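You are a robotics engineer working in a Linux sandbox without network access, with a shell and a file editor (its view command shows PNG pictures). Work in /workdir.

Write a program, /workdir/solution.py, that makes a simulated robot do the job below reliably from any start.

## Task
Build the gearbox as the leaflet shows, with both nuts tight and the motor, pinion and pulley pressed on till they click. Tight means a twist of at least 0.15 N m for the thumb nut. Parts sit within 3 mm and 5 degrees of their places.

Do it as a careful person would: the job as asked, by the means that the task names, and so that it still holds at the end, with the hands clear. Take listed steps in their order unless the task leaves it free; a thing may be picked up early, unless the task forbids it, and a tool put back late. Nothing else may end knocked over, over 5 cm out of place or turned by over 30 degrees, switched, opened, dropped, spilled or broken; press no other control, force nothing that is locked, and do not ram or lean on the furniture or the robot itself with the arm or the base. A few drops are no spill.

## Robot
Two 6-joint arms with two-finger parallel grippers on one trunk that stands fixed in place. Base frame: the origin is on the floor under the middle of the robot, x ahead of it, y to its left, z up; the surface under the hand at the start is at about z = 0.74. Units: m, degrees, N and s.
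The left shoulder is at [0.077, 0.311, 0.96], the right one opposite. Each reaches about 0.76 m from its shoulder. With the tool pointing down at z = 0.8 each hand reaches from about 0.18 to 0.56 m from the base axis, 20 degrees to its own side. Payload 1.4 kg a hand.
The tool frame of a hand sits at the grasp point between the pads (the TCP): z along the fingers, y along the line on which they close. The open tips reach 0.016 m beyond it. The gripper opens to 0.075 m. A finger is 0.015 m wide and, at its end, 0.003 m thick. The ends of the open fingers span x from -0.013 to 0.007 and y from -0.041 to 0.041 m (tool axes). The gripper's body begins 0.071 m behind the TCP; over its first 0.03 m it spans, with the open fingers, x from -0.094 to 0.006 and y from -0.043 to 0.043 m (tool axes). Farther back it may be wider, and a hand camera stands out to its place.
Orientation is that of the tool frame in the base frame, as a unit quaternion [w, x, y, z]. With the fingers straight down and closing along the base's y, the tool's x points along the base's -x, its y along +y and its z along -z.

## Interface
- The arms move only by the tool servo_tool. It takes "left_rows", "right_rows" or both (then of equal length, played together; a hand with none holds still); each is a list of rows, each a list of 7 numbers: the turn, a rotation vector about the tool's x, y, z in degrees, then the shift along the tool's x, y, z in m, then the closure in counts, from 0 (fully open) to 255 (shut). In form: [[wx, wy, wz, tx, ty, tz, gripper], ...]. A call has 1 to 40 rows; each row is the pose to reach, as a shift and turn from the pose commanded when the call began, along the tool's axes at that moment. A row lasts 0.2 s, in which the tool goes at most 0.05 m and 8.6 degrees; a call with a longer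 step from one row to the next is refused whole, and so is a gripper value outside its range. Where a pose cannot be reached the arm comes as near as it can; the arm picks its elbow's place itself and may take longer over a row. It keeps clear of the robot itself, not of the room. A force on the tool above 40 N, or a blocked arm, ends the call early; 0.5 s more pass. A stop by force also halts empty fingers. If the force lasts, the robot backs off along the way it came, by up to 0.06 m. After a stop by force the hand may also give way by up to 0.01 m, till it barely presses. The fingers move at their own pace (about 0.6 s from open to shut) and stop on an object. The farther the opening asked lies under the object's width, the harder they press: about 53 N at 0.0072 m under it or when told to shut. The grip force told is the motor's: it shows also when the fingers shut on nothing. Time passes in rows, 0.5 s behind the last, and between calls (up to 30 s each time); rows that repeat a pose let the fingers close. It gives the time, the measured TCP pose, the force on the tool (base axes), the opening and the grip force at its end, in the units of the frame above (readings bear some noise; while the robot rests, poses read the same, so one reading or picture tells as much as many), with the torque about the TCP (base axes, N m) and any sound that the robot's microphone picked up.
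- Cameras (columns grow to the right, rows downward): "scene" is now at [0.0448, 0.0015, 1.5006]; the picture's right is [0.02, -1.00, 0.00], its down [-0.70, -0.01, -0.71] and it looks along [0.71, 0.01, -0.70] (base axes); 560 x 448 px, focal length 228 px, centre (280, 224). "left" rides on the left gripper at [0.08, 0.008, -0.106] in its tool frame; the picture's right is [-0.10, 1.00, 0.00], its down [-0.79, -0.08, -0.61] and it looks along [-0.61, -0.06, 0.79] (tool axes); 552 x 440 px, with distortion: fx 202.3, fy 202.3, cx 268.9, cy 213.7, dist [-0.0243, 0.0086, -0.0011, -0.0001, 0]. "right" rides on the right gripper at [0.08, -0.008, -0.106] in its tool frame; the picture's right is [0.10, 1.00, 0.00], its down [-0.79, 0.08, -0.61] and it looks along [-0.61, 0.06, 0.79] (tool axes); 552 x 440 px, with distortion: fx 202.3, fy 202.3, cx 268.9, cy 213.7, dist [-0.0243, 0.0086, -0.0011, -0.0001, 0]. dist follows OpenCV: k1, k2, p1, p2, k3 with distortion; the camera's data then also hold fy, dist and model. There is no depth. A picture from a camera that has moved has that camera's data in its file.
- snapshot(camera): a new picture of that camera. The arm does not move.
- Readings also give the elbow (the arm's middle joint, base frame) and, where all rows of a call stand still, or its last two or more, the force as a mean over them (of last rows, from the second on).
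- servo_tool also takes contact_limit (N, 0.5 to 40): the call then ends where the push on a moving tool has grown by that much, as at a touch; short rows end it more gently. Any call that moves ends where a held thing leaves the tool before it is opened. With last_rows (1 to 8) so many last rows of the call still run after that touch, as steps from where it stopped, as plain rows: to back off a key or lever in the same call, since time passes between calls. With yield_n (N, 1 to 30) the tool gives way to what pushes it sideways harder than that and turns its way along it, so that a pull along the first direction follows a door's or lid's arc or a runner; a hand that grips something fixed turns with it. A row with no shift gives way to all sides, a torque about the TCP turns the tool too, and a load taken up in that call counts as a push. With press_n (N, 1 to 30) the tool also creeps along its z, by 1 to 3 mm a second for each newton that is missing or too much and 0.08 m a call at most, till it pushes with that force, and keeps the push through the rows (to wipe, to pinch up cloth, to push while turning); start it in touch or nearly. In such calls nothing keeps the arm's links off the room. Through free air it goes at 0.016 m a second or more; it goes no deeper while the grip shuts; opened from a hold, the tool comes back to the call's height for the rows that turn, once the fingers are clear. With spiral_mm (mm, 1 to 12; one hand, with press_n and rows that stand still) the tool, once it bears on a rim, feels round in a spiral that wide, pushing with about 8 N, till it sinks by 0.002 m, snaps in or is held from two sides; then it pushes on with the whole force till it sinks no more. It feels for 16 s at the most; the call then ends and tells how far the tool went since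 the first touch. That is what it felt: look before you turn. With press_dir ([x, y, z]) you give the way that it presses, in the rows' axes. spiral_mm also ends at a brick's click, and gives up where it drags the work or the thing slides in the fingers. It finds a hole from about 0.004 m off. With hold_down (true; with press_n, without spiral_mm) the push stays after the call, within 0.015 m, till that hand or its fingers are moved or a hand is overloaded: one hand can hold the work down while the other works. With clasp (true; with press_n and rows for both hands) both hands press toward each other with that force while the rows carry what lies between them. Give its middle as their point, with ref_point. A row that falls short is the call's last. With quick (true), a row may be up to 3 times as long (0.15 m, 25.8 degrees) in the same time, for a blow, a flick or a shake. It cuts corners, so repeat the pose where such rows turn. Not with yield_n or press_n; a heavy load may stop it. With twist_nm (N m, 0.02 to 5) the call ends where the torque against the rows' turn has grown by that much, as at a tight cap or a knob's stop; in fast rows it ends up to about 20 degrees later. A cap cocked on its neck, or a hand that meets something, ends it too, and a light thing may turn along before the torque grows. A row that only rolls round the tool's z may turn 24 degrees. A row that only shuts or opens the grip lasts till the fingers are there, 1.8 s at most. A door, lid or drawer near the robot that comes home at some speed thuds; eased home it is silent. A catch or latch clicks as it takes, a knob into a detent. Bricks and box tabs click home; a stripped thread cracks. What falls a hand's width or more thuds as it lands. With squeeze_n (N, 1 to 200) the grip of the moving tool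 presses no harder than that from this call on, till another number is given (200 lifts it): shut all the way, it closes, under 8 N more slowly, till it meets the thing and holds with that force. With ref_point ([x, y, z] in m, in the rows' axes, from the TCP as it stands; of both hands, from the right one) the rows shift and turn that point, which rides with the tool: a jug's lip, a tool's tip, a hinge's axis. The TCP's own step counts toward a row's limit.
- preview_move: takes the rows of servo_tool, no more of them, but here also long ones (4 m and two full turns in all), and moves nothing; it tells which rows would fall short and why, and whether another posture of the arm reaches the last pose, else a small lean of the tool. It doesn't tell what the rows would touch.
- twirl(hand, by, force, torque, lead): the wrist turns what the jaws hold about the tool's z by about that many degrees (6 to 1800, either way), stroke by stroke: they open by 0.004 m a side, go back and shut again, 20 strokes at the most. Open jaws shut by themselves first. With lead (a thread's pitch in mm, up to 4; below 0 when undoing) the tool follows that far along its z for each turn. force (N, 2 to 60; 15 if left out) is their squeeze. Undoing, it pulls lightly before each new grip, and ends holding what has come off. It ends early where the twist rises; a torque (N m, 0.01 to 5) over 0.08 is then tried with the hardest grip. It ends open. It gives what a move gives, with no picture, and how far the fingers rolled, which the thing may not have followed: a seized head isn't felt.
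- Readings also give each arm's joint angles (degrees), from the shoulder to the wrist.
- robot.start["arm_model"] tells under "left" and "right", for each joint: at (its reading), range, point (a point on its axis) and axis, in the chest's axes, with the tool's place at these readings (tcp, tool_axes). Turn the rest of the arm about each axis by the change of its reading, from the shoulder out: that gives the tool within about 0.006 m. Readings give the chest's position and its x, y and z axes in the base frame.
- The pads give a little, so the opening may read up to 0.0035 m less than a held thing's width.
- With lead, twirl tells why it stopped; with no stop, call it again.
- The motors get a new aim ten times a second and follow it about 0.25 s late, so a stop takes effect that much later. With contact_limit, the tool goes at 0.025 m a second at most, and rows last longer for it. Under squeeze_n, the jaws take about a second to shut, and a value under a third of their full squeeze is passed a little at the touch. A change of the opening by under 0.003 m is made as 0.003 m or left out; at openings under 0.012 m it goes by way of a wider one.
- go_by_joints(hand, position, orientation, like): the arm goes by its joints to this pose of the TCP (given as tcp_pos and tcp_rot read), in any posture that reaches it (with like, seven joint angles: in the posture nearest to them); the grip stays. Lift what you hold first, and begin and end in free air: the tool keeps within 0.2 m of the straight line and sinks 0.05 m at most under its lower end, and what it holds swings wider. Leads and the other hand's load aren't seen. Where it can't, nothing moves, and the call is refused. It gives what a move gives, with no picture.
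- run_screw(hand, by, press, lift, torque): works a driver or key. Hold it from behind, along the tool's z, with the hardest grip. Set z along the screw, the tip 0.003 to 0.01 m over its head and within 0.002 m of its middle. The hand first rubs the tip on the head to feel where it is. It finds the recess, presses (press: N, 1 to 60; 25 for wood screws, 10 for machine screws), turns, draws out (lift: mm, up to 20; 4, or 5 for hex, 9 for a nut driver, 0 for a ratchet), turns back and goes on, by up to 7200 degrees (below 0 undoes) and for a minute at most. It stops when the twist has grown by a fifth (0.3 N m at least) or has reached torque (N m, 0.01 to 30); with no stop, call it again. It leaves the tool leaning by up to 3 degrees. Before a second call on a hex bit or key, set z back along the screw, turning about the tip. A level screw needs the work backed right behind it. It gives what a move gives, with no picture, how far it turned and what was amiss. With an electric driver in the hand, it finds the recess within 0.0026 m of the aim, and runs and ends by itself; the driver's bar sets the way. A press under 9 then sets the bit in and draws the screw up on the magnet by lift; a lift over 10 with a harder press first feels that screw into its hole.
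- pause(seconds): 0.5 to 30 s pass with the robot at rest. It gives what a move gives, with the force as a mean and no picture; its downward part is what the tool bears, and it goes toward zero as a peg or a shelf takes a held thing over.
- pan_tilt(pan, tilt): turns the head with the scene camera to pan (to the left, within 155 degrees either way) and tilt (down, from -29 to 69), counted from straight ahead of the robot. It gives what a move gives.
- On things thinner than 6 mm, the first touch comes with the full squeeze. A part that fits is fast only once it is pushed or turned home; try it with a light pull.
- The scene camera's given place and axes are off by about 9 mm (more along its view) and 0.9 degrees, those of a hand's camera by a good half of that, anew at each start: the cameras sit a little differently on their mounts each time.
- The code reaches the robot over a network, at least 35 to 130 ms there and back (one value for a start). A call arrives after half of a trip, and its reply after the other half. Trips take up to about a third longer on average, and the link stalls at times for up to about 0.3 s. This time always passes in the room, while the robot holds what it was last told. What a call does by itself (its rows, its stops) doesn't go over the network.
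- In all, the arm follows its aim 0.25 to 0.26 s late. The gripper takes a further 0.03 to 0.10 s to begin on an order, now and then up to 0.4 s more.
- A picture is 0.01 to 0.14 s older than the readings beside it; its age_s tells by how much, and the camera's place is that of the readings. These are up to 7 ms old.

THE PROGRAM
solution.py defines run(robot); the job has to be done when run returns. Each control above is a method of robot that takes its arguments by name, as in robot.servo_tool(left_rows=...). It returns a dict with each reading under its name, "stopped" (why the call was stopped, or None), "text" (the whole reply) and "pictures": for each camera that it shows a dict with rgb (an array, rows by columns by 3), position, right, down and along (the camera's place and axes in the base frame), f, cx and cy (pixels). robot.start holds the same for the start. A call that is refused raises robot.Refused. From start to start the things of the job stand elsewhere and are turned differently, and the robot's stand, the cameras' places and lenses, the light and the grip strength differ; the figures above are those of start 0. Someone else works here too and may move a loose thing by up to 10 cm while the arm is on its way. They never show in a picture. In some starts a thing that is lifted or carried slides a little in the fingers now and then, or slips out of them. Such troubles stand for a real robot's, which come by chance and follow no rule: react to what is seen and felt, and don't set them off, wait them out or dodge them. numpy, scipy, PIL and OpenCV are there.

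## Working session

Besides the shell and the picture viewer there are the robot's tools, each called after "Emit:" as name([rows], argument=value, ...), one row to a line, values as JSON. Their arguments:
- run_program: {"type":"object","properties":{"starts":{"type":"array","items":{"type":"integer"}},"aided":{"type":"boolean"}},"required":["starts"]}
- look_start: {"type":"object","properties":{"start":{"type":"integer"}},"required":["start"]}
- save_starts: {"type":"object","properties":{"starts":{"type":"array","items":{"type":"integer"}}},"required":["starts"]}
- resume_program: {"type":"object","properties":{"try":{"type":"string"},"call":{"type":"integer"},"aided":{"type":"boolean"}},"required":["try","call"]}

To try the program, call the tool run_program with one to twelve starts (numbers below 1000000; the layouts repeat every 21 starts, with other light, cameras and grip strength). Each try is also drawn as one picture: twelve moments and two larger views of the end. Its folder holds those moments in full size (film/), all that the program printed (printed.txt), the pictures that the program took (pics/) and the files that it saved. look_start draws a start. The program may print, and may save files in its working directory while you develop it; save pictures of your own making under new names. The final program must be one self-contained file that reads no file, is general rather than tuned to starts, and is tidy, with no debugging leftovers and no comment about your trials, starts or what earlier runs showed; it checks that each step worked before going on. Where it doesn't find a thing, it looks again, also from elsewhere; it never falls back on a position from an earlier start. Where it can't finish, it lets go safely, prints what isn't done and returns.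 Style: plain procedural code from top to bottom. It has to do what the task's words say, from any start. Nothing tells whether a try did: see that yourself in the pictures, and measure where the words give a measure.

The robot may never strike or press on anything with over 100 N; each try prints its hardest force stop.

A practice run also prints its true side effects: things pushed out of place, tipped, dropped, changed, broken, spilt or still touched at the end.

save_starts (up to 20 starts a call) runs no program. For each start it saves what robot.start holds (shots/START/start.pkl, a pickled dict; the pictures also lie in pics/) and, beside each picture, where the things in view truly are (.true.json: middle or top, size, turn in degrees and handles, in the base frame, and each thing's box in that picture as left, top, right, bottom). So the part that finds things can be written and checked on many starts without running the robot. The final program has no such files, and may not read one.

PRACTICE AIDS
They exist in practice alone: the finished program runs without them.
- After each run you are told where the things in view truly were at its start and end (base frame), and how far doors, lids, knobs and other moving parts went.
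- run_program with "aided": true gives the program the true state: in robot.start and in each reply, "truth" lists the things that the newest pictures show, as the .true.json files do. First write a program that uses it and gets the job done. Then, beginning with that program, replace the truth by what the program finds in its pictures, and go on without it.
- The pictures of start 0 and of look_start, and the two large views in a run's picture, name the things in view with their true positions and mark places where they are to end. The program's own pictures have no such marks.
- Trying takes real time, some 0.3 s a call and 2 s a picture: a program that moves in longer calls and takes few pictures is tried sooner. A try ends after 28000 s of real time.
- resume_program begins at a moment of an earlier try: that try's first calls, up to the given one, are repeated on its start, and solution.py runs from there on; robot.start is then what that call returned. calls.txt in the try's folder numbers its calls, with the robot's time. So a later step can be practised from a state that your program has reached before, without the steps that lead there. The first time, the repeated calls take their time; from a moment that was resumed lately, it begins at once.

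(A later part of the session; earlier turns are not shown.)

```bash
cd /workdir; cat src/b_state.py src/c_vision.py
```

```text
# ---------------------------------------------------------------- arms

JOINTS = [0, 1, 3, 4, 5, 6]
arms = {}


def set_up_arm(hand, start):
    model = start["arm_model"][hand]
    u, _, vt = np.linalg.svd(np.array(model["tool_axes"]).T)
    chest = np.array(start["chest position"])
    arms[hand] = dict(axes=unit(np.array(model["axis"], float)[JOINTS]),
                      points=(np.array(model["point"])[JOINTS] + chest) * 1000,
                      zero=np.radians(model["at"])[JOINTS],
                      limits=np.radians(model["range"])[JOINTS],
                      tool=pose((model["tcp"] + chest) * 1000, u @ vt))


def forward(hand, angles):
    """The tool's pose in the base frame, and each joint's twist (shift at the origin, turn)."""
    arm, link, axes, points = arms[hand], np.eye(4), [], []
    for axis, point, angle in zip(arm["axes"], arm["points"], angles - arm["zero"]):
        axes.append(link[:3, :3] @ axis)
        points.append(link[:3, :3] @ point + link[:3, 3])
        rotation = turn(axis * angle)
        link = link @ pose(point - rotation @ point, rotation)
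    return link @ arm["tool"], np.vstack([np.cross(points, axes).T, np.transpose(axes)])


def backward(hand, goal, angles):
    """Joint angles near the given ones for a tool pose in the base frame, and the miss."""
    for _ in range(25):
        tool, twists = forward(hand, angles)
        twists[:3] -= cross_matrix(tool[:3, 3]) @ twists[3:]
        twists[3:] *= 300
        miss = np.r_[goal[:3, 3] - tool[:3, 3], 300 * turn_vector(goal @ inverse(tool))]
        if np.abs(miss).max() < 0.005:
            break
        step = np.linalg.solve(twists.T @ twists + np.eye(6), twists.T @ miss)
        angles = angles + step / max(1, np.abs(step).max() / 0.4)
    return angles, np.linalg.norm(miss)


# ---------------------------------------------------------------- the filter

frames = {}
belief = dict(covariance=np.zeros((0, 0)))
SAG = np.radians(0.15)


def spread(shift, degrees):
    return np.r_[np.broadcast_to(shift, 3), np.radians(np.broadcast_to(degrees, 3))]


def new_slot(sigmas):
    old = belief["covariance"]
    belief["covariance"] = np.diag(np.r_[np.zeros(len(old)), np.square(sigmas)])
    belief["covariance"][:len(old), :len(old)] = old
    return slice(len(old), len(old) + len(sigmas))


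def set_frame(name, parent, local, sigmas, solids=None):
    """Adds a frame, or starts its estimate afresh."""
    frame = frames.setdefault(name, dict(solids=[]))
    if "slot" not in frame:
        frame["slot"] = new_slot(sigmas)
    frame.update(parent=parent, local=local, solids=frame["solids"] if solids is None else solids)
    belief["covariance"][frame["slot"]] = 0
    belief["covariance"][:, frame["slot"]] = 0
    doubt(name, sigmas)


def doubt(name, sigmas):
    slot = frames[name]["slot"]
    belief["covariance"][slot, slot] += np.diag(np.square(sigmas))


def set_up_hand(hand, start):
    set_up_arm(hand, start)
    slot = new_slot([np.radians(2)] * 6 + [SAG] * 6)
    frames[hand] = dict(parent="base", slot=slot, errors=np.zeros(12), solids=palm(SIDE[hand]))
    for side in (-1, 1):
        frames[hand, side] = dict(parent=hand, solids=finger(side))
    read_arm(hand, start)
    mount = inverse(read_pose(hand, start)) @ camera_pose(start["pictures"][hand])
    set_up_camera(hand, hand, mount, 1)


def set_up_camera(camera, parent, mount, looseness):
    """A camera's place is least certain along its view."""
    set_frame(camera + " camera", parent, mount, looseness * spread(2.7, 0.4))
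    slot, depth = frames[camera + " camera"]["slot"], np.r_[7 * looseness * mount[:3, 2], 0, 0, 0]
    belief["covariance"][slot, slot] += np.outer(depth, depth)


def read_pose(hand, reply):
    rotation = Rotation.from_quat(np.roll(reply[hand + "_tcp_rot"], -1)).as_matrix()
    return pose(np.array(reply[hand + "_tcp_pos"]) * 1000, rotation)


def camera_pose(picture):
    u, _, vt = np.linalg.svd(np.array([picture[k] for k in ("right", "down", "along")]).T)
    return pose(np.array(picture["position"]) * 1000, u @ vt)


def read_arm(hand, reply):
    """Takes in a reading. The part of the joint errors that hangs on the posture fades."""
    arm, frame = arms[hand], frames[hand]
    rough = np.radians(reply[hand + "_joint angles"])[JOINTS]
    angles = backward(hand, read_pose(hand, reply), rough)[0]
    kept = np.exp(-np.linalg.norm(angles - arm.get("angles", angles)) / 0.6)
    slot = slice(frame["slot"].start + 6, frame["slot"].stop)
    covariance = belief["covariance"]
    covariance[slot] *= kept
    covariance[:, slot] *= kept
    covariance[slot, slot] += np.eye(6) * SAG ** 2 * (1 - kept ** 2)
    frame["errors"] = frame["errors"] * np.repeat([1, kept], 6)
    arm.update(angles=angles, gap=reply[hand + "_finger_gap"] * 1000)
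    for side in (-1, 1):
        frames[hand, side]["local"] = pose((0, side * arm["gap"] / 2, 0))


def joint_errors(hand):
    return frames[hand]["errors"].reshape(2, 6).sum(0)


def located(name):
    """A frame's pose on the bench, and how it twists with the filter's state."""
    if name is None:
        return np.eye(4), np.zeros((6, len(belief["covariance"])))
    frame = frames[name]
    parent, twists = located(frame["parent"])
    if name in HANDS:
        local, own = forward(name, arms[name]["angles"] + joint_errors(name))
        twists[:, frame["slot"]] = np.tile(own_twists(parent, parent) @ own, 2)
    else:
        local = frame["local"]
        if "slot" in frame:
            twists[:, frame["slot"]] = own_twists(parent, parent @ local)
    return parent @ local, twists


def own_twists(parent, child):
    twists = np.kron(np.eye(2), parent[:3, :3])
    twists[:3, 3:] = cross_matrix(child[:3, 3]) @ parent[:3, :3]
    return twists


def where(name, seen_from=None):
    return inverse(located(seen_from)[0]) @ located(name)[0]


def nudge(change):
    for name, frame in frames.items():
        if name in HANDS:
            frame["errors"] = frame["errors"] + change[frame["slot"]]
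        elif "slot" in frame:
            step, local = change[frame["slot"]], frame["local"]
            frame["local"] = pose(local[:3, 3] + step[:3], turn(step[3:]) @ local[:3, :3])


def relative(name, other):
    """A frame's pose in another, and how that pose changes with the filter's state."""
    (child, child_twists), (parent, parent_twists) = located(name), located(other)
    slopes = np.linalg.solve(own_twists(parent, child), child_twists - parent_twists)
    return inverse(parent) @ child, slopes


def attach(name, parent):
    local, slopes = relative(name, parent)
    change = np.eye(len(belief["covariance"]))
    change[frames[name]["slot"]] = slopes
    belief["covariance"] = change @ belief["covariance"] @ change.T
    frames[name].update(parent=parent, local=local)


def constrain(name, other, goal, sigmas):
    """Tells the filter that a frame lies at that pose in another, where the sigmas are finite."""
    local, slopes = relative(name, other)
    miss = np.r_[goal[:3, 3] - local[:3, 3], turn_vector(goal @ inverse(local))]
    told = np.isfinite(sigmas)
    slopes, covariance = slopes[told], belief["covariance"]
    expected = slopes @ covariance @ slopes.T + np.diag(np.square(sigmas[told]))
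    gain = np.linalg.solve(expected, slopes @ covariance).T
    belief["covariance"] = covariance - gain @ expected @ gain.T
    nudge(gain @ miss[told])


def remembered():
    return {name: dict(frame) for name, frame in frames.items()}, belief["covariance"].copy()


def recall(memory):
    frames.clear()
    frames.update({name: dict(frame) for name, frame in memory[0].items()})
    belief["covariance"] = memory[1].copy()


# ---------------------------------------------------------------- pictures

# Means and spreads of log(red / green), log(blue / green) and log(brightness / the board's).
COLOURS = {
    "board": ((-0.33, -0.43, 0.0), (0.11, 0.13, 0.3)),
    "room": ((0.08, -0.17, 0.2), (0.08, 0.13, 0.5)),
    "finger": ((0.02, -0.17, -1.05), (0.08, 0.12, 0.35)),
    "wood": ((0.15, -0.37, 0.1), (0.08, 0.15, 0.5)),
    "metal": ((0.02, -0.04, 0.36), (0.07, 0.09, 0.25)),
    "steel": ((-0.05, -0.17, -0.1), (0.1, 0.14, 0.5)),
    "mirror": ((-0.15, -0.3, -0.1), (0.22, 0.25, 0.45)),
    "terminal": ((-0.4, -0.25, -0.7), (0.3, 0.15, 0.6)),
    "black": ((0.0, -0.1, -1.3), (0.11, 0.14, 0.35)),
    "grey": ((-0.06, -0.08, -0.35), (0.08, 0.1, 0.45)),
    "white": ((0.0, -0.04, 0.5), (0.06, 0.08, 0.3)),
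    "brass": ((0.11, -1.15, -0.5), (0.15, 0.33, 0.35)),
    "yellow": ((0.15, -1.27, 0.1), (0.09, 0.24, 0.4)),
    "orange": ((0.58, -0.82, -0.4), (0.17, 0.2, 0.5)),
    "red": ((1.04, -0.13, -0.37), (0.27, 0.12, 0.4)),
    "blue": ((-0.48, 0.49, -0.1), (0.14, 0.15, 0.4)),
    "teal": ((-0.8, -0.39, -0.4), (0.17, 0.11, 0.5)),
}


def tints(light):
    """The measures of COLOURS, from linear light."""
    levels = 255 * np.maximum(light, 0) ** 0.45 + 12
    red, green, blue = np.moveaxis(np.log(levels), -1, 0)
    return np.stack([red - green, blue - green, np.log(levels.mean(-1))], -1)


def likeness(tint, stuff):
    mean, sigma = COLOURS[stuff]
    return 1 / (1 + (np.square((tint - mean) / sigma).sum(-1) / 7) ** 2)


def make_view(camera, picture):
    light = cv2.GaussianBlur((picture["rgb"] / 255).astype(np.float32) ** 2.2, (0, 0), 0.6)
    tint = tints(light)
    green = (tint[..., 0] < -0.13) & (tint[..., 1] < -0.2) & (tint[..., 0] - tint[..., 1] > -0.15)
    tint[..., 2] -= np.median(tint[green, 2]) if green.any() else 0
    return dict(frame=camera + " camera", light=light, tint=tint, green=green,
                focal=np.array([picture["f"], picture.get("fy", picture["f"])]),
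                centre=np.array([picture["cx"], picture["cy"]]),
                lens=np.array(picture.get("dist", np.zeros(5)), float))


def distorted(view, flat):
    k1, k2, p1, p2, k3 = view["lens"]
    x, y = flat[..., 0], flat[..., 1]
    r2 = np.minimum(x * x + y * y, 4)
    k = 1 + r2 * (k1 + r2 * (k2 + r2 * k3))
    return np.stack([x * k + 2 * p1 * x * y + p2 * (r2 + 2 * x * x),
                     y * k + 2 * p2 * x * y + p1 * (r2 + 2 * y * y)], -1)


def project(view, eye, points):
    seen = (points - eye[:3, 3]) @ eye[:3, :3]
    flat = seen[..., :2] / np.maximum(seen[..., 2:], 1)
    return distorted(view, flat) * view["focal"] + view["centre"]


def rays(view, eye, pixels):
    flat = goal = (pixels - view["centre"]) / view["focal"]
    for _ in range(4):
        flat = flat + goal - distorted(view, flat)
    return unit(np.c_[flat, np.ones(len(flat))] @ eye[:3, :3].T)


def in_picture(view, pixels, margin=6):
    size = np.array(view["green"].shape[::-1])
    return ((pixels > margin) & (pixels < size - 1 - margin)).all(-1)


def scenery(left_out=()):
    """All solids, each with its frame's name and pose."""
    return [(name, place, shape) for name, frame in frames.items()
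            if frame["solids"] and name not in left_out
            for place in [where(name)] for shape in frame["solids"]]


def cast(origin, directions, solids, swell=0.0):
    """Distance, solid number and face normal of each ray's first hit."""
    depth, hit = np.full(len(directions), np.inf), np.full(len(directions), -1)
    normal = np.zeros_like(directions)
    for number, (_, place, shape) in enumerate(solids):
        offset = carried(place, shape["middle"]) - origin
        outside = offset @ offset - (shape["radius"] + 4) ** 2
        near = np.flatnonzero(directions @ offset > (np.sqrt(outside) if outside > 0 else -np.inf))
        if not len(near) or (shape["stuff"] == "lens" and outside < 0):
            continue
        normals = shape["planes"][:, :3] @ place[:3, :3].T
        margin = 2.5 if shape["stuff"] == "hand" else swell
        height = normals @ (origin - place[:3, 3]) + shape["planes"][:, 3] - margin
        slope = directions[near] @ normals.T + 1e-12
        entries = np.where(slope < 0, -height / slope, -np.inf)
        entry = entries.max(1)
        leave = np.where(slope > 0, -height / slope, np.inf).min(1)
        first = (0 < entry) & (entry < np.minimum(leave, depth[near]))
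        depth[near[first]], hit[near[first]] = entry[first], number
        normal[near[first]] = normals[entries[first].argmax(1)]
    return depth, hit, normal


def subset(table, kept):
    return {key: column[kept] for key, column in table.items()}


def outline_points(shape, eye, focal):
    """Points, directions and stretch numbers along the edges that a solid shows to the eye."""
    planes, lines = shape["planes"], shape["lines"]
    front = planes[:, :3] @ eye + planes[:, 3] > 0
    sharp = (planes[lines[:, 2], :3] * planes[lines[:, 3], :3]).sum(1) < 0.6
    one, two = front[lines[:, 2]], front[lines[:, 3]]
    lines = lines[(one != two) | (one & sharp & (shape["stuff"] != "finger"))]
    starts = shape["corners"][lines[:, 0]]
    spans = shape["corners"][lines[:, 1]] - starts
    step = min(np.linalg.norm(eye - shape["middle"]), 300) / focal * (2 + shape["radius"] / 100)
    ends = np.cumsum(np.r_[0, np.linalg.norm(spans, axis=1)])
    marks = np.arange(step / 2, ends[-1], step)
    line = np.searchsorted(ends, marks) - 1
    share = (marks - ends[line]) / (ends[line + 1] - ends[line])
    x, y, _ = ((starts + spans / 2 - shape["middle"]) / shape["half"]).T
    stretch = 4 * lines[:, 4] + 2 * (x + 0.9 * y > 0) + (y > 0.9 * x)
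    return starts[line] + share[:, None] * spans[line], unit(spans)[line], stretch[line]


def expected_edges(view, solids):
    """The edge points that should show in the picture, with what lies on either side."""
    eye, pieces = where(view["frame"]), []
    for number, (_, place, shape) in enumerate(solids):
        local, along, stretch = outline_points(shape, carried(inverse(place), eye[:3, 3]),
                                               view["focal"][0])
        pieces.append((local, carried(place, local), along @ place[:3, :3].T,
                       np.full(len(local), number), 12 * number + stretch))
    edges = dict(zip(("local", "point", "along", "solid", "stretch"),
                     map(np.concatenate, zip(*pieces))))
    edges["pixel"] = project(view, eye, edges["point"])
    sight = edges["point"] - eye[:3, 3]
    edges = subset(edges, in_picture(view, edges["pixel"]) & (sight @ eye[:3, 2] > 20))
    sight = edges["point"] - eye[:3, 3]
    depth = cast(eye[:3, 3], unit(sight), solids, -0.2)[0]
    edges = subset(edges, depth > np.linalg.norm(sight, axis=1) - 0.4)
    along = unit(project(view, eye, edges["point"] + 0.1 * edges["along"]) - edges["pixel"])
    edges["across"] = along[:, ::-1] * (1, -1)
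    beside = [edges["pixel"] + s * edges["across"] for s in (-0.7, 0.7, -2.2, 2.2)]
    _, hit, normal = cast(eye[:3, 3], rays(view, eye, np.vstack(beside)), solids)
    stuff = np.array([shape["stuff"] for _, _, shape in solids] + ["room"])[hit].reshape(4, -1)
    normal = normal.reshape(4, -1, 3)
    edges["stuff"] = stuff[:2].T
    edges["clean"] = (stuff[:2] == stuff[2:]).all(0)
    edges["frame"] = np.array([list(frames).index(name) for name, _, _ in solids])[edges["solid"]]
    edges["rough"] = np.array([shape["rough"] for _, _, shape in solids])[edges["solid"]]
    dark = np.isin(stuff[:2], ("black", "finger")).all(0)
    marked = (stuff[0] != stuff[1]) | ((normal[0] * normal[1]).sum(1) < 0.6)
    return subset(edges, marked & ~dark & ~np.isin(stuff, ("hand", "lens")).any(0))


def sampled(image, pixels):
    pixels = pixels.astype(np.float32)
    return cv2.remap(image, pixels[..., 0], pixels[..., 1], cv2.INTER_CUBIC,
                     borderMode=cv2.BORDER_REPLICATE)


def find_edges(view, edges, reach):
    """For each expected point, the offsets of the three likeliest edges across it."""
    widest = int(reach.max() + 3)
    offsets = np.arange(-widest, widest + 0.1, 0.5)
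    across = edges["across"]
    line = edges["pixel"][:, None] + offsets[:, None] * across[:, None]
    aside = 0.8 * across[:, None, ::-1] * (1, -1)
    profile = (sampled(view["light"], line + aside) + sampled(view["light"], line - aside)) / 2
    slope = np.linalg.norm(profile[:, 2:] - profile[:, :-2], axis=2)
    before, peak, after = slope[:, 2:-4], slope[:, 3:-3], slope[:, 4:-2]
    offsets = offsets[4:-4]
    score = peak * 115 / (np.abs(profile[:, 4:-4]).mean(2) + 0.01) ** 0.55
    score *= (peak > before) & (peak >= after) & (np.abs(offsets) <= reach[:, None])
    colours = np.array([[COLOURS[stuff] for stuff in pair] for pair in edges["stuff"]])
    sigma = np.linalg.norm(colours[:, :, 1], axis=1)
    contrast = (colours[:, 1, 0] - colours[:, 0, 0]) / sigma
    strength = np.square(contrast).sum(1, keepdims=True)
    tint = tints(profile)
    shown = ((tint[:, 8:] - tint[:, :-8]) * (contrast / sigma)[:, None]).sum(2) / (strength + 1e-6)
    score *= np.where(strength > 4, np.clip((shown - 0.08) / 0.3, 0, 1), 1)
    best = np.argsort(-score, axis=1)[:, :3]
    found = offsets + 0.25 * (before - after) / np.minimum(before - 2 * peak + after, -1e-9)
    found, score = np.take_along_axis(found, best, 1), np.take_along_axis(score, best, 1)
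    return np.where((score > 0.3 * score[:, :1]) & (score > 4), found, 1e3)


def edge_slopes(view, edges):
    """Where the edge points now fall, across their edges, and how that hangs on the state."""
    eye, eye_twists = located(view["frame"])
    moved = np.zeros(len(edges["frame"]))
    slopes = np.zeros((len(moved), len(belief["covariance"])))
    for number in np.unique(edges["frame"]):
        own = edges["frame"] == number
        place, twists = located(list(frames)[number])
        points, across = carried(place, edges["local"][own]), edges["across"][own]
        moved[own] = ((project(view, eye, points) - edges["pixel"][own]) * across).sum(1)
        seen = (points - eye[:3, 3]) @ eye[:3, :3]
        pull = across * view["focal"] / seen[:, 2:]
        pull = np.c_[pull, -(pull * seen[:, :2]).sum(1) / seen[:, 2]] @ eye[:3, :3].T
        slopes[own] = np.c_[pull, np.cross(points, pull)] @ (twists - eye_twists)
    return moved, slopes


def fit(view, first_step=None):
    """Corrects the filter by a picture; returns the edge points with their misses in pixels."""
    prior = belief["covariance"]
    change = np.zeros(len(prior)) if first_step is None else first_step
    nudge(change)
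    for widest in (8, 5, 3, 1.7, 1, 0.5):
        edges = expected_edges(view, scenery())
        if not len(edges["frame"]):
            return dict(edges, miss=np.zeros(0))
        slopes = edge_slopes(view, edges)[1]
        sigma = np.sqrt(((slopes @ prior) * slopes).sum(1) + 0.25)
        if sigma.max() < 0.7 * widest:
            continue
        sigma = np.minimum(sigma, widest)
        found = find_edges(view, edges, 2.5 * sigma + 1.7)
        _, stretch, count = np.unique(edges["stretch"], return_inverse=True, return_counts=True)
        scale = sigma * edges["rough"]
        trust = np.where(edges["clean"], 1, 0.25) / (1 + count[stretch] / 10) / scale ** 2
        trust[(sigma > 2.5) & ~np.isin(edges["stuff"], ("board", "finger")).any(1)] *= 0.2
        for slack in (2, 1.5, 1, 1, 1):
            moved, slopes = edge_slopes(view, edges)
            misses = moved[:, None] - found
            miss = misses[np.arange(len(misses)), np.abs(misses).argmin(1)]
            weight = trust / (1 + (miss / (scale * slack)) ** 2) ** 2
            information = slopes.T @ (slopes * weight[:, None])
            posterior = np.linalg.solve(np.eye(len(prior)) + prior @ information, prior)
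            step = posterior @ (information @ change - slopes.T @ (weight * miss)) - change
            nudge(step)
            change = change + step
    belief["covariance"] = (posterior + posterior.T) / 2
    view["eye"] = where(view["frame"])
    return dict(edges, miss=miss / edges["rough"])


def agreement(edges, name):
    """The share of a frame's edge points that the picture bears out, and their number."""
    own = edges["frame"] == list(frames).index(name)
    return (np.abs(edges["miss"][own]) < 0.7).sum() / max(own.sum(), 1), own.sum()


def coarse_step(view):
    """The change of state that lays the board over the green of the picture."""
    eye, twists = located(view["frame"])
    green = np.where(view["green"][::4, ::4], 1, -1).astype(np.float32)
    pixels = np.argwhere(np.ones_like(green))[:, ::-1] * 4.0
    solids = scenery()
    hit = cast(eye[:3, 3], rays(view, eye, pixels), solids)[1]
    worth = {"board": 1, "hand": 0, "finger": 0, "lens": 0}
    expected = np.array([worth.get(shape["stuff"], -1) for _, _, shape in solids] + [-1])[hit]
    match = cv2.matchTemplate(green, expected.reshape(green.shape)[10:-10, 10:-10].astype(np.float32),
                              cv2.TM_CCORR)
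    shift = (np.array(cv2.minMaxLoc(match)[3]) - 10) * 4.0
    spot = pixels[expected > 0].mean(0)
    seen, wanted = rays(view, eye, np.array([spot + shift, spot]))
    gain = belief["covariance"] @ twists.T
    return gain[:, 3:] @ np.linalg.solve(twists[3:] @ gain[:, 3:], np.cross(seen, wanted))
```

```bash
cd /workdir; cat src/d_motion.py src/e_search.py
```

```text
# ---------------------------------------------------------------- moving

job = dict(heard="")
DRAG = np.radians([0.3, 0.8, 0.7, 0.5, 0.35, 0.25])
STIFFNESS = np.array([80, 80, 80, 10, 10, 10])


def call(name, **arguments):
    reply = getattr(job["robot"], name)(**arguments)
    for hand in HANDS:
        read_arm(hand, reply)
    job["reply"] = reply
    job["heard"] += " " + str(reply.get("heard", ""))
    return reply


def take_view(camera):
    return make_view(camera, job["robot"].snapshot(camera=camera)["pictures"][camera])


def tool_at(place, heading, tilt, lean=0):
    """A tool pose: fingers down, tilted towards the heading and leant round it."""
    rotation = Rotation.from_euler("ZXY", (heading, lean, 180 - tilt), degrees=True)
    return pose(place, rotation.as_matrix())


def lifted(place, height):
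    return pose(UP * height) @ place


def angles_for(hand, goal, near=None):
    """The joint readings at which the tool truly stands at a bench pose, and the miss."""
    near = arms[hand]["angles"] if near is None else near
    errors = joint_errors(hand)
    angles, miss = backward(hand, where(None, "base") @ goal, near + errors)
    return angles - errors, miss


def jump(hand, goal):
    """Goes by the joints to a pose in the base frame; the aim is known exactly after it."""
    arm = arms[hand]
    angles = backward(hand, goal, arm["angles"])[0]
    call("go_by_joints", hand=hand, position=(goal[:3, 3] / 1000).tolist(),
         orientation=np.roll(Rotation.from_matrix(goal[:3, :3]).as_quat(), 1).tolist(),
         like=np.degrees(np.insert(angles, 2, 0)).tolist())
    arm["aim"] = angles


def between(start, end, share):
    rotation = turn(share * turn_vector(end @ inverse(start))) @ start[:3, :3]
    return pose(start[:3, 3] + share * (end[:3, 3] - start[:3, 3]), rotation)


def row_count(start, end, step, degrees):
    return max(np.linalg.norm(end[:3, 3] - start[:3, 3]) / step,
               np.degrees(np.linalg.norm(turn_vector(end @ inverse(start)))) / degrees)


def play(hand, aims, **options):
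    """Sends joint aims as rows. Returns whether they all ran."""
    arm = arms[hand]
    poses = [forward(hand, arm["aim"])[0]]
    for aim in aims:
        start, end = poses[-1], forward(hand, aim)[0]
        count = int(row_count(start, end, 48, 8.3)) + 1
        poses += [between(start, end, (i + 1) / count) for i in range(count)]
    closure = float(np.clip(255 * (1 - arm["opening"] / 75), 0, 255))
    for first in range(0, len(poses) - 1, 40):
        steps = [inverse(poses[first]) @ place for place in poses[first + 1:first + 41]]
        rows = [[*np.degrees(turn_vector(s)).tolist(), *(s[:3, 3] / 1000).tolist(), closure]
                for s in steps]
        reply = call("servo_tool", **{hand + "_rows": rows}, **options)
        if reply["stopped"] or "out of reach" in reply["text"]:
            arm["aim"] = arm["angles"]
            return False
    arm["aim"] = aims[-1]
    return True


def led(hand, path, gain=6):
    """Aims that lead a joint path by the friction's dead band, in each joint's direction."""
    arm, aims = arms[hand], []
    lead = arm["aim"] - arm["angles"]
    for before, angles in zip([arm["angles"]] + path, path):
        lead = np.clip(lead + gain * (angles - before), *arm["drag"])
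        aims.append(angles + lead)
    return aims


def learn_drag(hand, before, planned):
    """Joints that have just moved show where their dead band ends."""
    arm = arms[hand]
    lead, moved = arm["aim"] - arm["angles"], arm["angles"] - before
    for side, sign in enumerate((-1, 1)):
        edge = arm["drag"][side]
        slid = (sign * moved > np.radians(0.15)) & (np.abs(planned - edge) < 0.1 * DRAG)
        edge += 0.4 * np.clip(lead - edge, -DRAG, DRAG) * (slid | (sign * (lead - edge) > 0))
    middle, half = arm["drag"].mean(0), np.diff(arm["drag"], axis=0)[0] / 2
    half = np.clip(half, 0.6 * DRAG, 1.8 * DRAG)
    arm["drag"] = np.array([middle - half, middle + half])


def strain(hand, point, force, twist=(0, 0, 0)):
    """The lead of the soft joints that exerts a force (N) at a bench point, and a twist (N m)."""
    base = where(None, "base")
    twists = forward(hand, arms[hand]["angles"] + joint_errors(hand))[1]
    force, twist = base[:3, :3] @ force, base[:3, :3] @ twist
    wrench = np.r_[force / 1000, np.cross(carried(base, point), force) / 1000 + twist]
    return wrench @ twists / STIFFNESS


def joint_path(hand, waypoints, step):
    """Joint readings along straight stretches through bench poses, easing in and out."""
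    poses = [where(hand)] + list(waypoints)
    ends = np.cumsum([0] + [row_count(a, b, step, step / 4.5) + 1e-6 for a, b in zip(poses, poses[1:])])
    count = int(ends[-1] + min(3, 2 * np.sqrt(ends[-1]))) + 1
    speeds = np.minimum(np.minimum(np.arange(1, count + 1), np.arange(count, 0, -1) ** 1.5 / 2), 3)
    path = [arms[hand]["angles"]]
    for mark in np.cumsum(speeds) / speeds.sum() * ends[-1]:
        i = min(np.searchsorted(ends, mark), len(ends) - 1)
        goal = between(poses[i - 1], poses[i], (mark - ends[i - 1]) / (ends[i] - ends[i - 1]))
        path.append(angles_for(hand, goal, path[-1])[0])
    return path[1:]


def move(hand, *waypoints, step=30):
    """Moves through free air."""
    arm = arms[hand]
    path = joint_path(hand, waypoints, step)
    aims = led(hand, path)
    before = ([arm["angles"]] + path)[max(0, len(path) - 4)]
    done = play(hand, aims)
    if done:
        learn_drag(hand, before, aims[-1] - path[-1])
    return done


def set_opening(hand, opening, **options):
    arms[hand]["opening"] = opening
    play(hand, [arms[hand]["aim"]] * 2, **options)


# ---------------------------------------------------------------- finding things

class Failure(Exception):
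    """A step that did not work out."""


def find_board(start):
    """Places the robot on the bench by the green board in the head camera's picture."""
    for pan, tilt in ((0, 50), (30, 50), (-30, 50), (0, 65), (0, 30)):
        call("pan_tilt", pan=pan, tilt=tilt)
        picture = job["robot"].snapshot(camera="scene")["pictures"]["scene"]
        view, eye = make_view("scene", picture), camera_pose(picture)
        set_up_camera("scene", "base", eye, 1.8)
        green = cv2.morphologyEx(view["green"].astype(np.uint8), cv2.MORPH_OPEN, np.ones((3, 3)))
        count, labels, stats, _ = cv2.connectedComponentsWithStats(green)
        for label in sorted(range(1, count), key=lambda i: -stats[i, cv2.CC_STAT_AREA])[:4]:
            sight = rays(view, eye, np.argwhere(labels == label)[:, ::-1] * 1.0)
            spots = eye[:3, 3] + sight * ((765 - eye[2, 3]) / np.minimum(sight[:, 2:], -0.05))
            middle, sides, angle = cv2.minAreaRect(spots[:, :2].astype(np.float32))
            if abs(max(sides) - 600) > 70 or abs(min(sides) - 290) > 50:
                continue
            heading = (angle + (90 if sides[0] > sides[1] else 0) + 90) % 180 - 90
            bench = pose((*middle, 765)) @ yawed(heading)
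            set_frame("base", None, inverse(bench), spread((15, 15, 6), (0.2, 0.2, 1.5)))
            if agreement(fit(view), "board")[0] > 0.4:
                return
    raise Failure("the board is not to be seen")


def set_up(robot):
    job.update(robot=robot)
    frames["board"] = dict(parent=None, local=pose(), solids=board())
    set_frame("base", None, pose(), spread(0, 0))
    set_frame("plate", None, pose((-5, 2.5, 0)), spread((1, 1, 0), (0, 0, 0.4)), plate())
    for hand in HANDS:
        set_up_hand(hand, robot.start)
        arms[hand].update(opening=75, drag=np.array([-DRAG, DRAG]))
    for hand, side in zip(HANDS, (1, -1)):
        jump(hand, tool_at((330, side * 400, 1000), 0, 25))
    find_board(robot.start)


SHAPES = part_shapes()


def explain(view, left_out=()):
    """Notes how far the known things let the eye see, and how well they account for each pixel."""
    solids, size = scenery(left_out), view["green"].shape
    pixels = np.argwhere(np.ones((size[0] // 2, size[1] // 2)))[:, ::-1] * 2.0 + 0.5
    depth, hit, _ = cast(view["eye"][:3, 3], rays(view, view["eye"], pixels), solids, 1.0)
    stuff = np.array([list(COLOURS).index(shape["stuff"]) if shape["stuff"] in COLOURS else 2
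                      for _, _, shape in solids] + [1])[hit]
    view["depth"], stuff = (a.reshape(size[0] // 2, -1).repeat(2, 0).repeat(2, 1) for a in (depth, stuff))
    view["open"] = stuff > 2
    view["open"] |= stuff == 0
    view["explained"] = np.minimum(2 * likeness(view["tint"], "board"), 1)
    view["explained"][view["green"] & (likeness(view["tint"], "teal") < 0.4)] = 1
    for number, kind in enumerate(COLOURS):
        own = stuff == number
        fits = np.minimum(3 * likeness(view["tint"][own], kind), 1)
        view["explained"][own] = np.maximum(view["explained"][own], fits)


def skin(name, sight):
    """Evenly spread points on a part's side that faces along -sight, with the stuff at each."""
    solids = [(name, pose(), shape) for shape in SHAPES[name]]
    corners = np.vstack([shape["corners"] for shape in SHAPES[name]])
    right = unit(np.cross(sight, UP))
    plane = np.array([right, np.cross(sight, right)])
    low, high = (corners @ plane.T).min(0), (corners @ plane.T).max(0)
    marks = (np.argwhere(np.ones((9, 11))) + 0.5) / (9, 11)
    origin = -2000 * sight
    directions = unit((low + marks * (high - low)) @ plane - origin)
    depth, hit, _ = cast(origin, directions, solids, -0.7)
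    met = hit >= 0
    return origin + directions[met] * depth[met, None], np.array([s["stuff"] for s in SHAPES[name]])[hit[met]]


def gains(view, name, spots):
    """How much better the picture is explained by the part standing at each spot, and how well it shows."""
    gain, shows = np.zeros((2, len(spots)))
    sights = unit(spots - view["eye"][:3, 3])
    kinds, kind = np.unique((sights * 3).round(), axis=0, return_inverse=True)
    maps = {shape["stuff"]: np.minimum(1.5 * likeness(view["tint"], shape["stuff"]), 1) for shape in SHAPES[name]}
    for number in range(len(kinds)):
        own = kind == number
        local, stuffs = skin(name, unit(sights[own].mean(0)))
        points = spots[own, None] + local
        pixels = project(view, view["eye"], points)
        shown = in_picture(view, pixels, 2)
        column, row = np.moveaxis(np.where(shown[..., None], pixels + 0.5, 0).astype(int), -1, 0)
        shown &= view["open"][row, column]
        shown &= view["depth"][row, column] > np.linalg.norm(points - view["eye"][:3, 3], axis=2) - 12
        alike = np.stack([maps[stuff][row[:, i], column[:, i]] for i, stuff in enumerate(stuffs)], 1)
        weights = np.where(stuffs == "mirror", 0.3, 1)
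        gain[own] = ((alike - view["explained"][row, column]) * shown) @ weights / weights.sum()
        shows[own] = shown @ weights / weights.sum()
    near = np.minimum(220 / np.linalg.norm(spots - view["eye"][:3, 3], axis=1), 1) ** 2
    return gain * near, shows * near


def best_spot(views, name, spots):
    gain, shows = np.sum([gains(view, name, spots) for view in views], 0)
    scores = gain / (shows + 0.2)
    return spots[scores.argmax()], scores.max()


def grid(middle, half_x, half_y, step):
    x, y = np.mgrid[-half_x:half_x + 0.1:step, -half_y:half_y + 0.1:step]
    return np.c_[x.ravel(), y.ravel(), 0 * x.ravel()] + middle


def search(views, name):
    """The likeliest place of an upright part on the board, with its score."""
    spots = grid((0, 0, 0), 144, 300, 4)
    spots[(np.abs(spots - where("plate")[:3, 3])[:, :2] < (35, 107)).all(1), 2] = 8
    spot = best_spot(views, name, spots)[0]
    found = [best_spot(views, name, grid(spot, 5, 5, 1))]
    if name == "pinion":
        spot, score = best_spot(views, name, grid(PEG, 1, 1, 1))
        found.append((spot, score + 0.1))
    spot, score = max(found, key=lambda item: item[1])
    return pose(spot), score


def search_bridge(views):
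    """The likeliest pose of the bridge bar, from a plan of the metal that nothing explains."""
    spots = grid((0, 0, 15), 170, 320, 2)
    plan, seen = np.zeros((2, len(spots)), np.float32)
    for view in views:
        pixels = project(view, view["eye"], spots)
        shown = in_picture(view, pixels, 2)
        column, row = np.where(shown[:, None], pixels + 0.5, 0).astype(int).T
        shown &= view["depth"][row, column] > np.linalg.norm(spots - view["eye"][:3, 3], axis=1) - 15
        shown &= view["open"][row, column]
        alike = np.minimum(1.5 * likeness(view["tint"][row, column], "metal"), 1)
        plan += shown * (alike - view["explained"][row, column])
        seen += shown
    plan = (plan / np.maximum(seen, 1)).reshape(171, 321)
    found = []
    for heading in range(-90, 90, 2):
        x, y, _ = np.abs(carried(yawed(-heading), grid((0, 0, 0), 110, 110, 2))).T
        inside = (x < 11) & (y < 104)
        match = cv2.filter2D(plan, -1, inside.reshape(111, 111) / inside.sum(), borderType=cv2.BORDER_CONSTANT)
        found.append((pose(spots[match.argmax()] - 5 * UP) @ yawed(heading), match.max()))
    return max(found, key=lambda item: item[1])
```

```bash
cd /workdir; cat src/f_plan.py src/g_skills.py
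```

```text
# ---------------------------------------------------------------- planning

TIP = np.array([6.7, 0, 16])

# width: between the pads; low: the fingertips' height on the part; y, seat: its place on the
# plate; entry: the height at which it meets its pin; pressed: whether it has to click home.
PARTS = {
    "motor": dict(width=20, low=16, y=POCKET, seat=8, entry=21, pressed=True),
    "pinion": dict(width=12.5, low=2.5, y=POCKET, seat=35, entry=42, pressed=True),
    "long spacer": dict(width=12, low=9, y=AXLE_1, seat=8, entry=41),
    "short spacer": dict(width=12, low=3, y=AXLE_2, seat=8, entry=33),
    "red gear": dict(width=11, low=25, y=AXLE_4, seat=12, entry=31.5),
    "blue gear": dict(width=45, low=6.5, y=AXLE_3, seat=11, entry=28),
    "yellow gear": dict(width=41, low=6.5, y=AXLE_2, seat=19, entry=33),
    "white gear": dict(width=37, low=6.5, y=AXLE_1, seat=27, entry=41),
    "first sleeve": dict(width=14, low=24, y=PILLAR, seat=8, entry=64),
    "second sleeve": dict(width=14, low=24, y=-PILLAR, seat=8, entry=64),
    "bridge": dict(width=22, low=-3, y=0, seat=48, entry=64),
    "first nut": dict(width=24, low=4, y=PILLAR, seat=53, entry=64),
    "second nut": dict(width=24, low=4, y=-PILLAR, seat=53, entry=64),
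    "pulley": dict(width=36, low=2, y=AXLE_4, seat=54, entry=62, pressed=True),
}


def seat_of(name):
    return where("plate") @ pose((0, PARTS[name]["y"], PARTS[name]["seat"]))


def hand_solids(hand, tool, opening):
    solids = [(hand, tool, shape) for shape in frames[hand]["solids"]]
    for side in (-1, 1):
        place = tool @ pose((0, side * opening / 2, 0))
        solids += [(hand, place, shape) for shape in frames[hand, side]["solids"]]
    return solids


def obstacles(*left_out):
    """The solids on the bench, without the hands and what they hold."""
    held = [name for name, frame in frames.items() if frame["parent"] in HANDS]
    return scenery((*HANDS, *held, *left_out))


def gap_between(place, shape, other_place, other):
    points = carried(inverse(other_place) @ place, shape["ribs"])
    return (points @ other["planes"][:, :3].T + other["planes"][:, 3]).max(1).min()


def clearance(moving, still, enough=10.0):
    """The least distance between two sets of solids, up to what is enough."""
    middles = np.array([carried(place, shape["middle"]) for _, place, shape in still])
    radii = np.array([shape["radius"] for _, _, shape in still])
    for _, place, shape in moving:
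        apart = (carried(inverse(place), middles) @ shape["planes"][:, :3].T
                 + shape["planes"][:, 3]).max(1) - radii
        for i in np.flatnonzero(apart < enough):
            enough = min(enough, gap_between(place, shape, *still[i][1:]),
                         gap_between(*still[i][1:], place, shape))
    return enough


def ease(hand, tool):
    """How many degrees the arm stays from its joints' ends and from full stretch at a pose."""
    start = np.radians([0, 30, 80, 35, 90, 0])
    angles, miss = angles_for(hand, tool, start)
    low, high = arms[hand]["limits"].T
    margins = np.degrees(np.minimum(angles - low, high - angles))
    return -90 if miss > 0.5 else min(margins[2] - 20, 4 * (margins.min() - 6))


def grip_pose(name, heading, tilt, lean=0):
    """The tool's pose on an upright part, with the fingertips just short of its axis."""
    tool = tool_at((0, 0, 0), heading, tilt, lean)
    tips = carried(yawed(heading), (-1.5, 0, PARTS[name]["low"]))
    return pose(tips - carried(tool, TIP), tool[:3, :3])


def best_heading(hand, name, place, tilt, opening, around):
    """The worth and the heading of the grip with most room and reach on a round part."""
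    choices = [(-np.inf, 0)]
    for heading in SIDE[hand] * np.arange(-100, 61, 10):
        tool = pose(place[:3, 3]) @ grip_pose(name, heading, tilt)
        reach = min(ease(hand, tool), ease(hand, lifted(tool, 40)))
        if reach > 5:
            room = clearance(hand_solids(hand, tool, opening), around, 5)
            choices.append((room + min(room, 2) + min(reach, 52) / 8 + min(reach, 35) / 10
                            - abs(heading + SIDE[hand] * 25) / 40, heading))
    return max(choices)


def plan_grip(name):
    """The hand, the tilt and the headings at the part and at its seat."""
    width, here = PARTS[name]["width"], where(name)
    around = [solid for solid in obstacles(name) if solid[2]["stuff"] != "board"]
    plans = []
    for hand in HANDS:
        for tilt in (26, 31, 36, 42, 48):
            one, fetch = best_heading(hand, name, here, tilt, width + 16, around)
            two, put = best_heading(hand, name, seat_of(name), tilt, width + 5, around)
            plans.append((one + two - tilt / 5, hand, tilt, fetch, put))
    return max(plans)[1:]


def plan_watch(hand, target, heading, working):
    """A pose from which a hand's camera sees a point from aside, clear of the working hand."""
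    side, mount = -SIDE[hand], frames[hand + " camera"]["local"]
    around, choices = obstacles(), []
    for bearing in range(10, 91, 10):
        apart = abs(side * bearing - heading)
        for distance in (150, 180, 210, 250):
            for rise in (40, 70, 100):
                for aside in (-45, -32, -18, 0, 20):
                    cost = distance / 30 + abs(min(apart, 110) - 70) / 12 + rise / 40 + abs(aside + 25) / 40
                    choices.append((cost, bearing, distance, rise, aside))
    for _, bearing, distance, rise, aside in sorted(choices):
        eye = target + carried(yawed(side * bearing), (-distance, 0, rise))
        tool = tool_at((0, 0, 0), side * (bearing + aside), 42)
        tool = pose(eye - carried(tool, mount[:3, 3]), tool[:3, :3])
        solids = hand_solids(hand, tool, 75)
        sight = unit(target + [(0, 0, 0), (0, 0, 15), (12, 0, 5), (-12, 0, 5), (0, 12, 5), (0, -12, 5)] - eye)
        if (np.isinf(cast(eye, sight, solids)[0]).all() and clearance(solids, working, 28) >= 28
                and clearance(solids, around, 18) >= 18 and ease(hand, tool) > 5):
            return tool
    return None


# ---------------------------------------------------------------- looking and travelling

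def look(hand):
    """Takes a picture with a hand's camera and corrects the filter by it."""
    view = take_view(hand)
    slot = frames[hand]["slot"]
    belief["covariance"][slot, slot] += np.diag(np.repeat([0, np.radians(0.02)], 6) ** 2)
    memory = remembered()
    for attempt in range(3):
        recall(memory)
        belief["covariance"][slot, slot] += np.diag(np.repeat([0, np.radians(attempt / 2)], 6) ** 2)
        first = attempt == 2 or not arms[hand].get("aligned")
        view["edges"] = fit(view, coarse_step(view) if first else None)
        shares, counts = np.array([agreement(view["edges"], name) for name in ("board", "plate")]).T
        if shares @ counts > 0.5 * counts.sum():
            arms[hand]["aligned"] = True
            return view
    recall(memory)
    view["edges"], view["eye"] = None, where(view["frame"])
    return view


def load_of(hand):
    return [name for name, frame in frames.items() if frame["parent"] == hand and name in PARTS]


def solids_at(hand, tool):
    """The hand and what it holds, with the tool at a pose."""
    solids = hand_solids(hand, tool, arms[hand]["gap"])
    for name in load_of(hand):
        solids += [(name, tool @ frames[name]["local"], shape) for shape in SHAPES[name]]
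    return solids


def travel(hand, goal):
    """Goes up, across as low as is safe, and down to a pose."""
    start = where(hand)
    around = obstacles() + solids_at(OTHER[hand], where(OTHER[hand]))
    count = int(row_count(start, goal, 20, 10)) + 2
    for extra in range(0, 160, 12):
        height = max(start[2, 3], goal[2, 3]) + extra
        rise, fall = lifted(start, height - start[2, 3]), lifted(goal, height - goal[2, 3])
        if all(clearance(solids_at(hand, between(rise, fall, share)), around, 14) >= 14
               for share in np.linspace(0, 1, count)):
            return move(hand, rise, rise, fall, fall, goal)
    raise Failure("the way is blocked")


def settle(hand, goal, across=0.8, upright=1.5, tries=4):
    """Comes down to a pose again and again, each time aiming off by the last miss.

    Friction repeats itself only when every joint arrives from the same side."""
    arm = arms[hand]
    angles = angles_for(hand, goal)[0]
    rise = angles_for(hand, lifted(goal, 6))[0] - angles
    away = rise + 2.2 * DRAG * np.sign(rise)
    for attempt in range(tries + 1):
        miss = goal[:3, 3] - where(hand)[:3, 3]
        note('   settle', miss)
        if np.hypot(*miss[:2]) < across and abs(miss[2]) < upright:
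            return True
        if attempt < tries:
            aim = arm["aim"] + (angles - arm["angles"]) * (1 if attempt < 2 else 0.6)
            play(hand, [aim + share * away for share in (1, 1, 0.5, 0.2, 0)])
    return False


def lower(hand, depth, step=3):
    """Goes on down from a settled pose, with the joints' lead unchanged."""
    arm, start = arms[hand], where(hand)
    depths = np.linspace(0, depth, int(abs(depth) / step) + 2)[1:]
    play(hand, [arm["aim"] + angles_for(hand, lifted(start, -d))[0] - arm["angles"] for d in depths])


ORDER = ("bridge", "red gear", "blue gear", "yellow gear", "pulley", "pinion", "white gear",
         "long spacer", "first sleeve", "second sleeve", "first nut", "second nut", "motor",
         "short spacer")


def survey():
    views = []
    for hand in HANDS:
        move(hand, tool_at((-110, SIDE[hand] * 190, 135), -SIDE[hand] * 20, 30))
        views.append(look(hand))
        move(hand, tool_at((-50, SIDE[hand] * 200, 130), SIDE[hand] * 10, 30))
        views.append(look(hand))
    for name in ORDER:
        for view in views:
            explain(view)
        place, score = search_bridge(views) if name == "bridge" else search(views, name)
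        note(name, place[:3, 3], score)
        set_frame(name, None, place, spread((3, 3, 0), (0, 0, 3 * (name in ("bridge", "motor")))), SHAPES[name])
```

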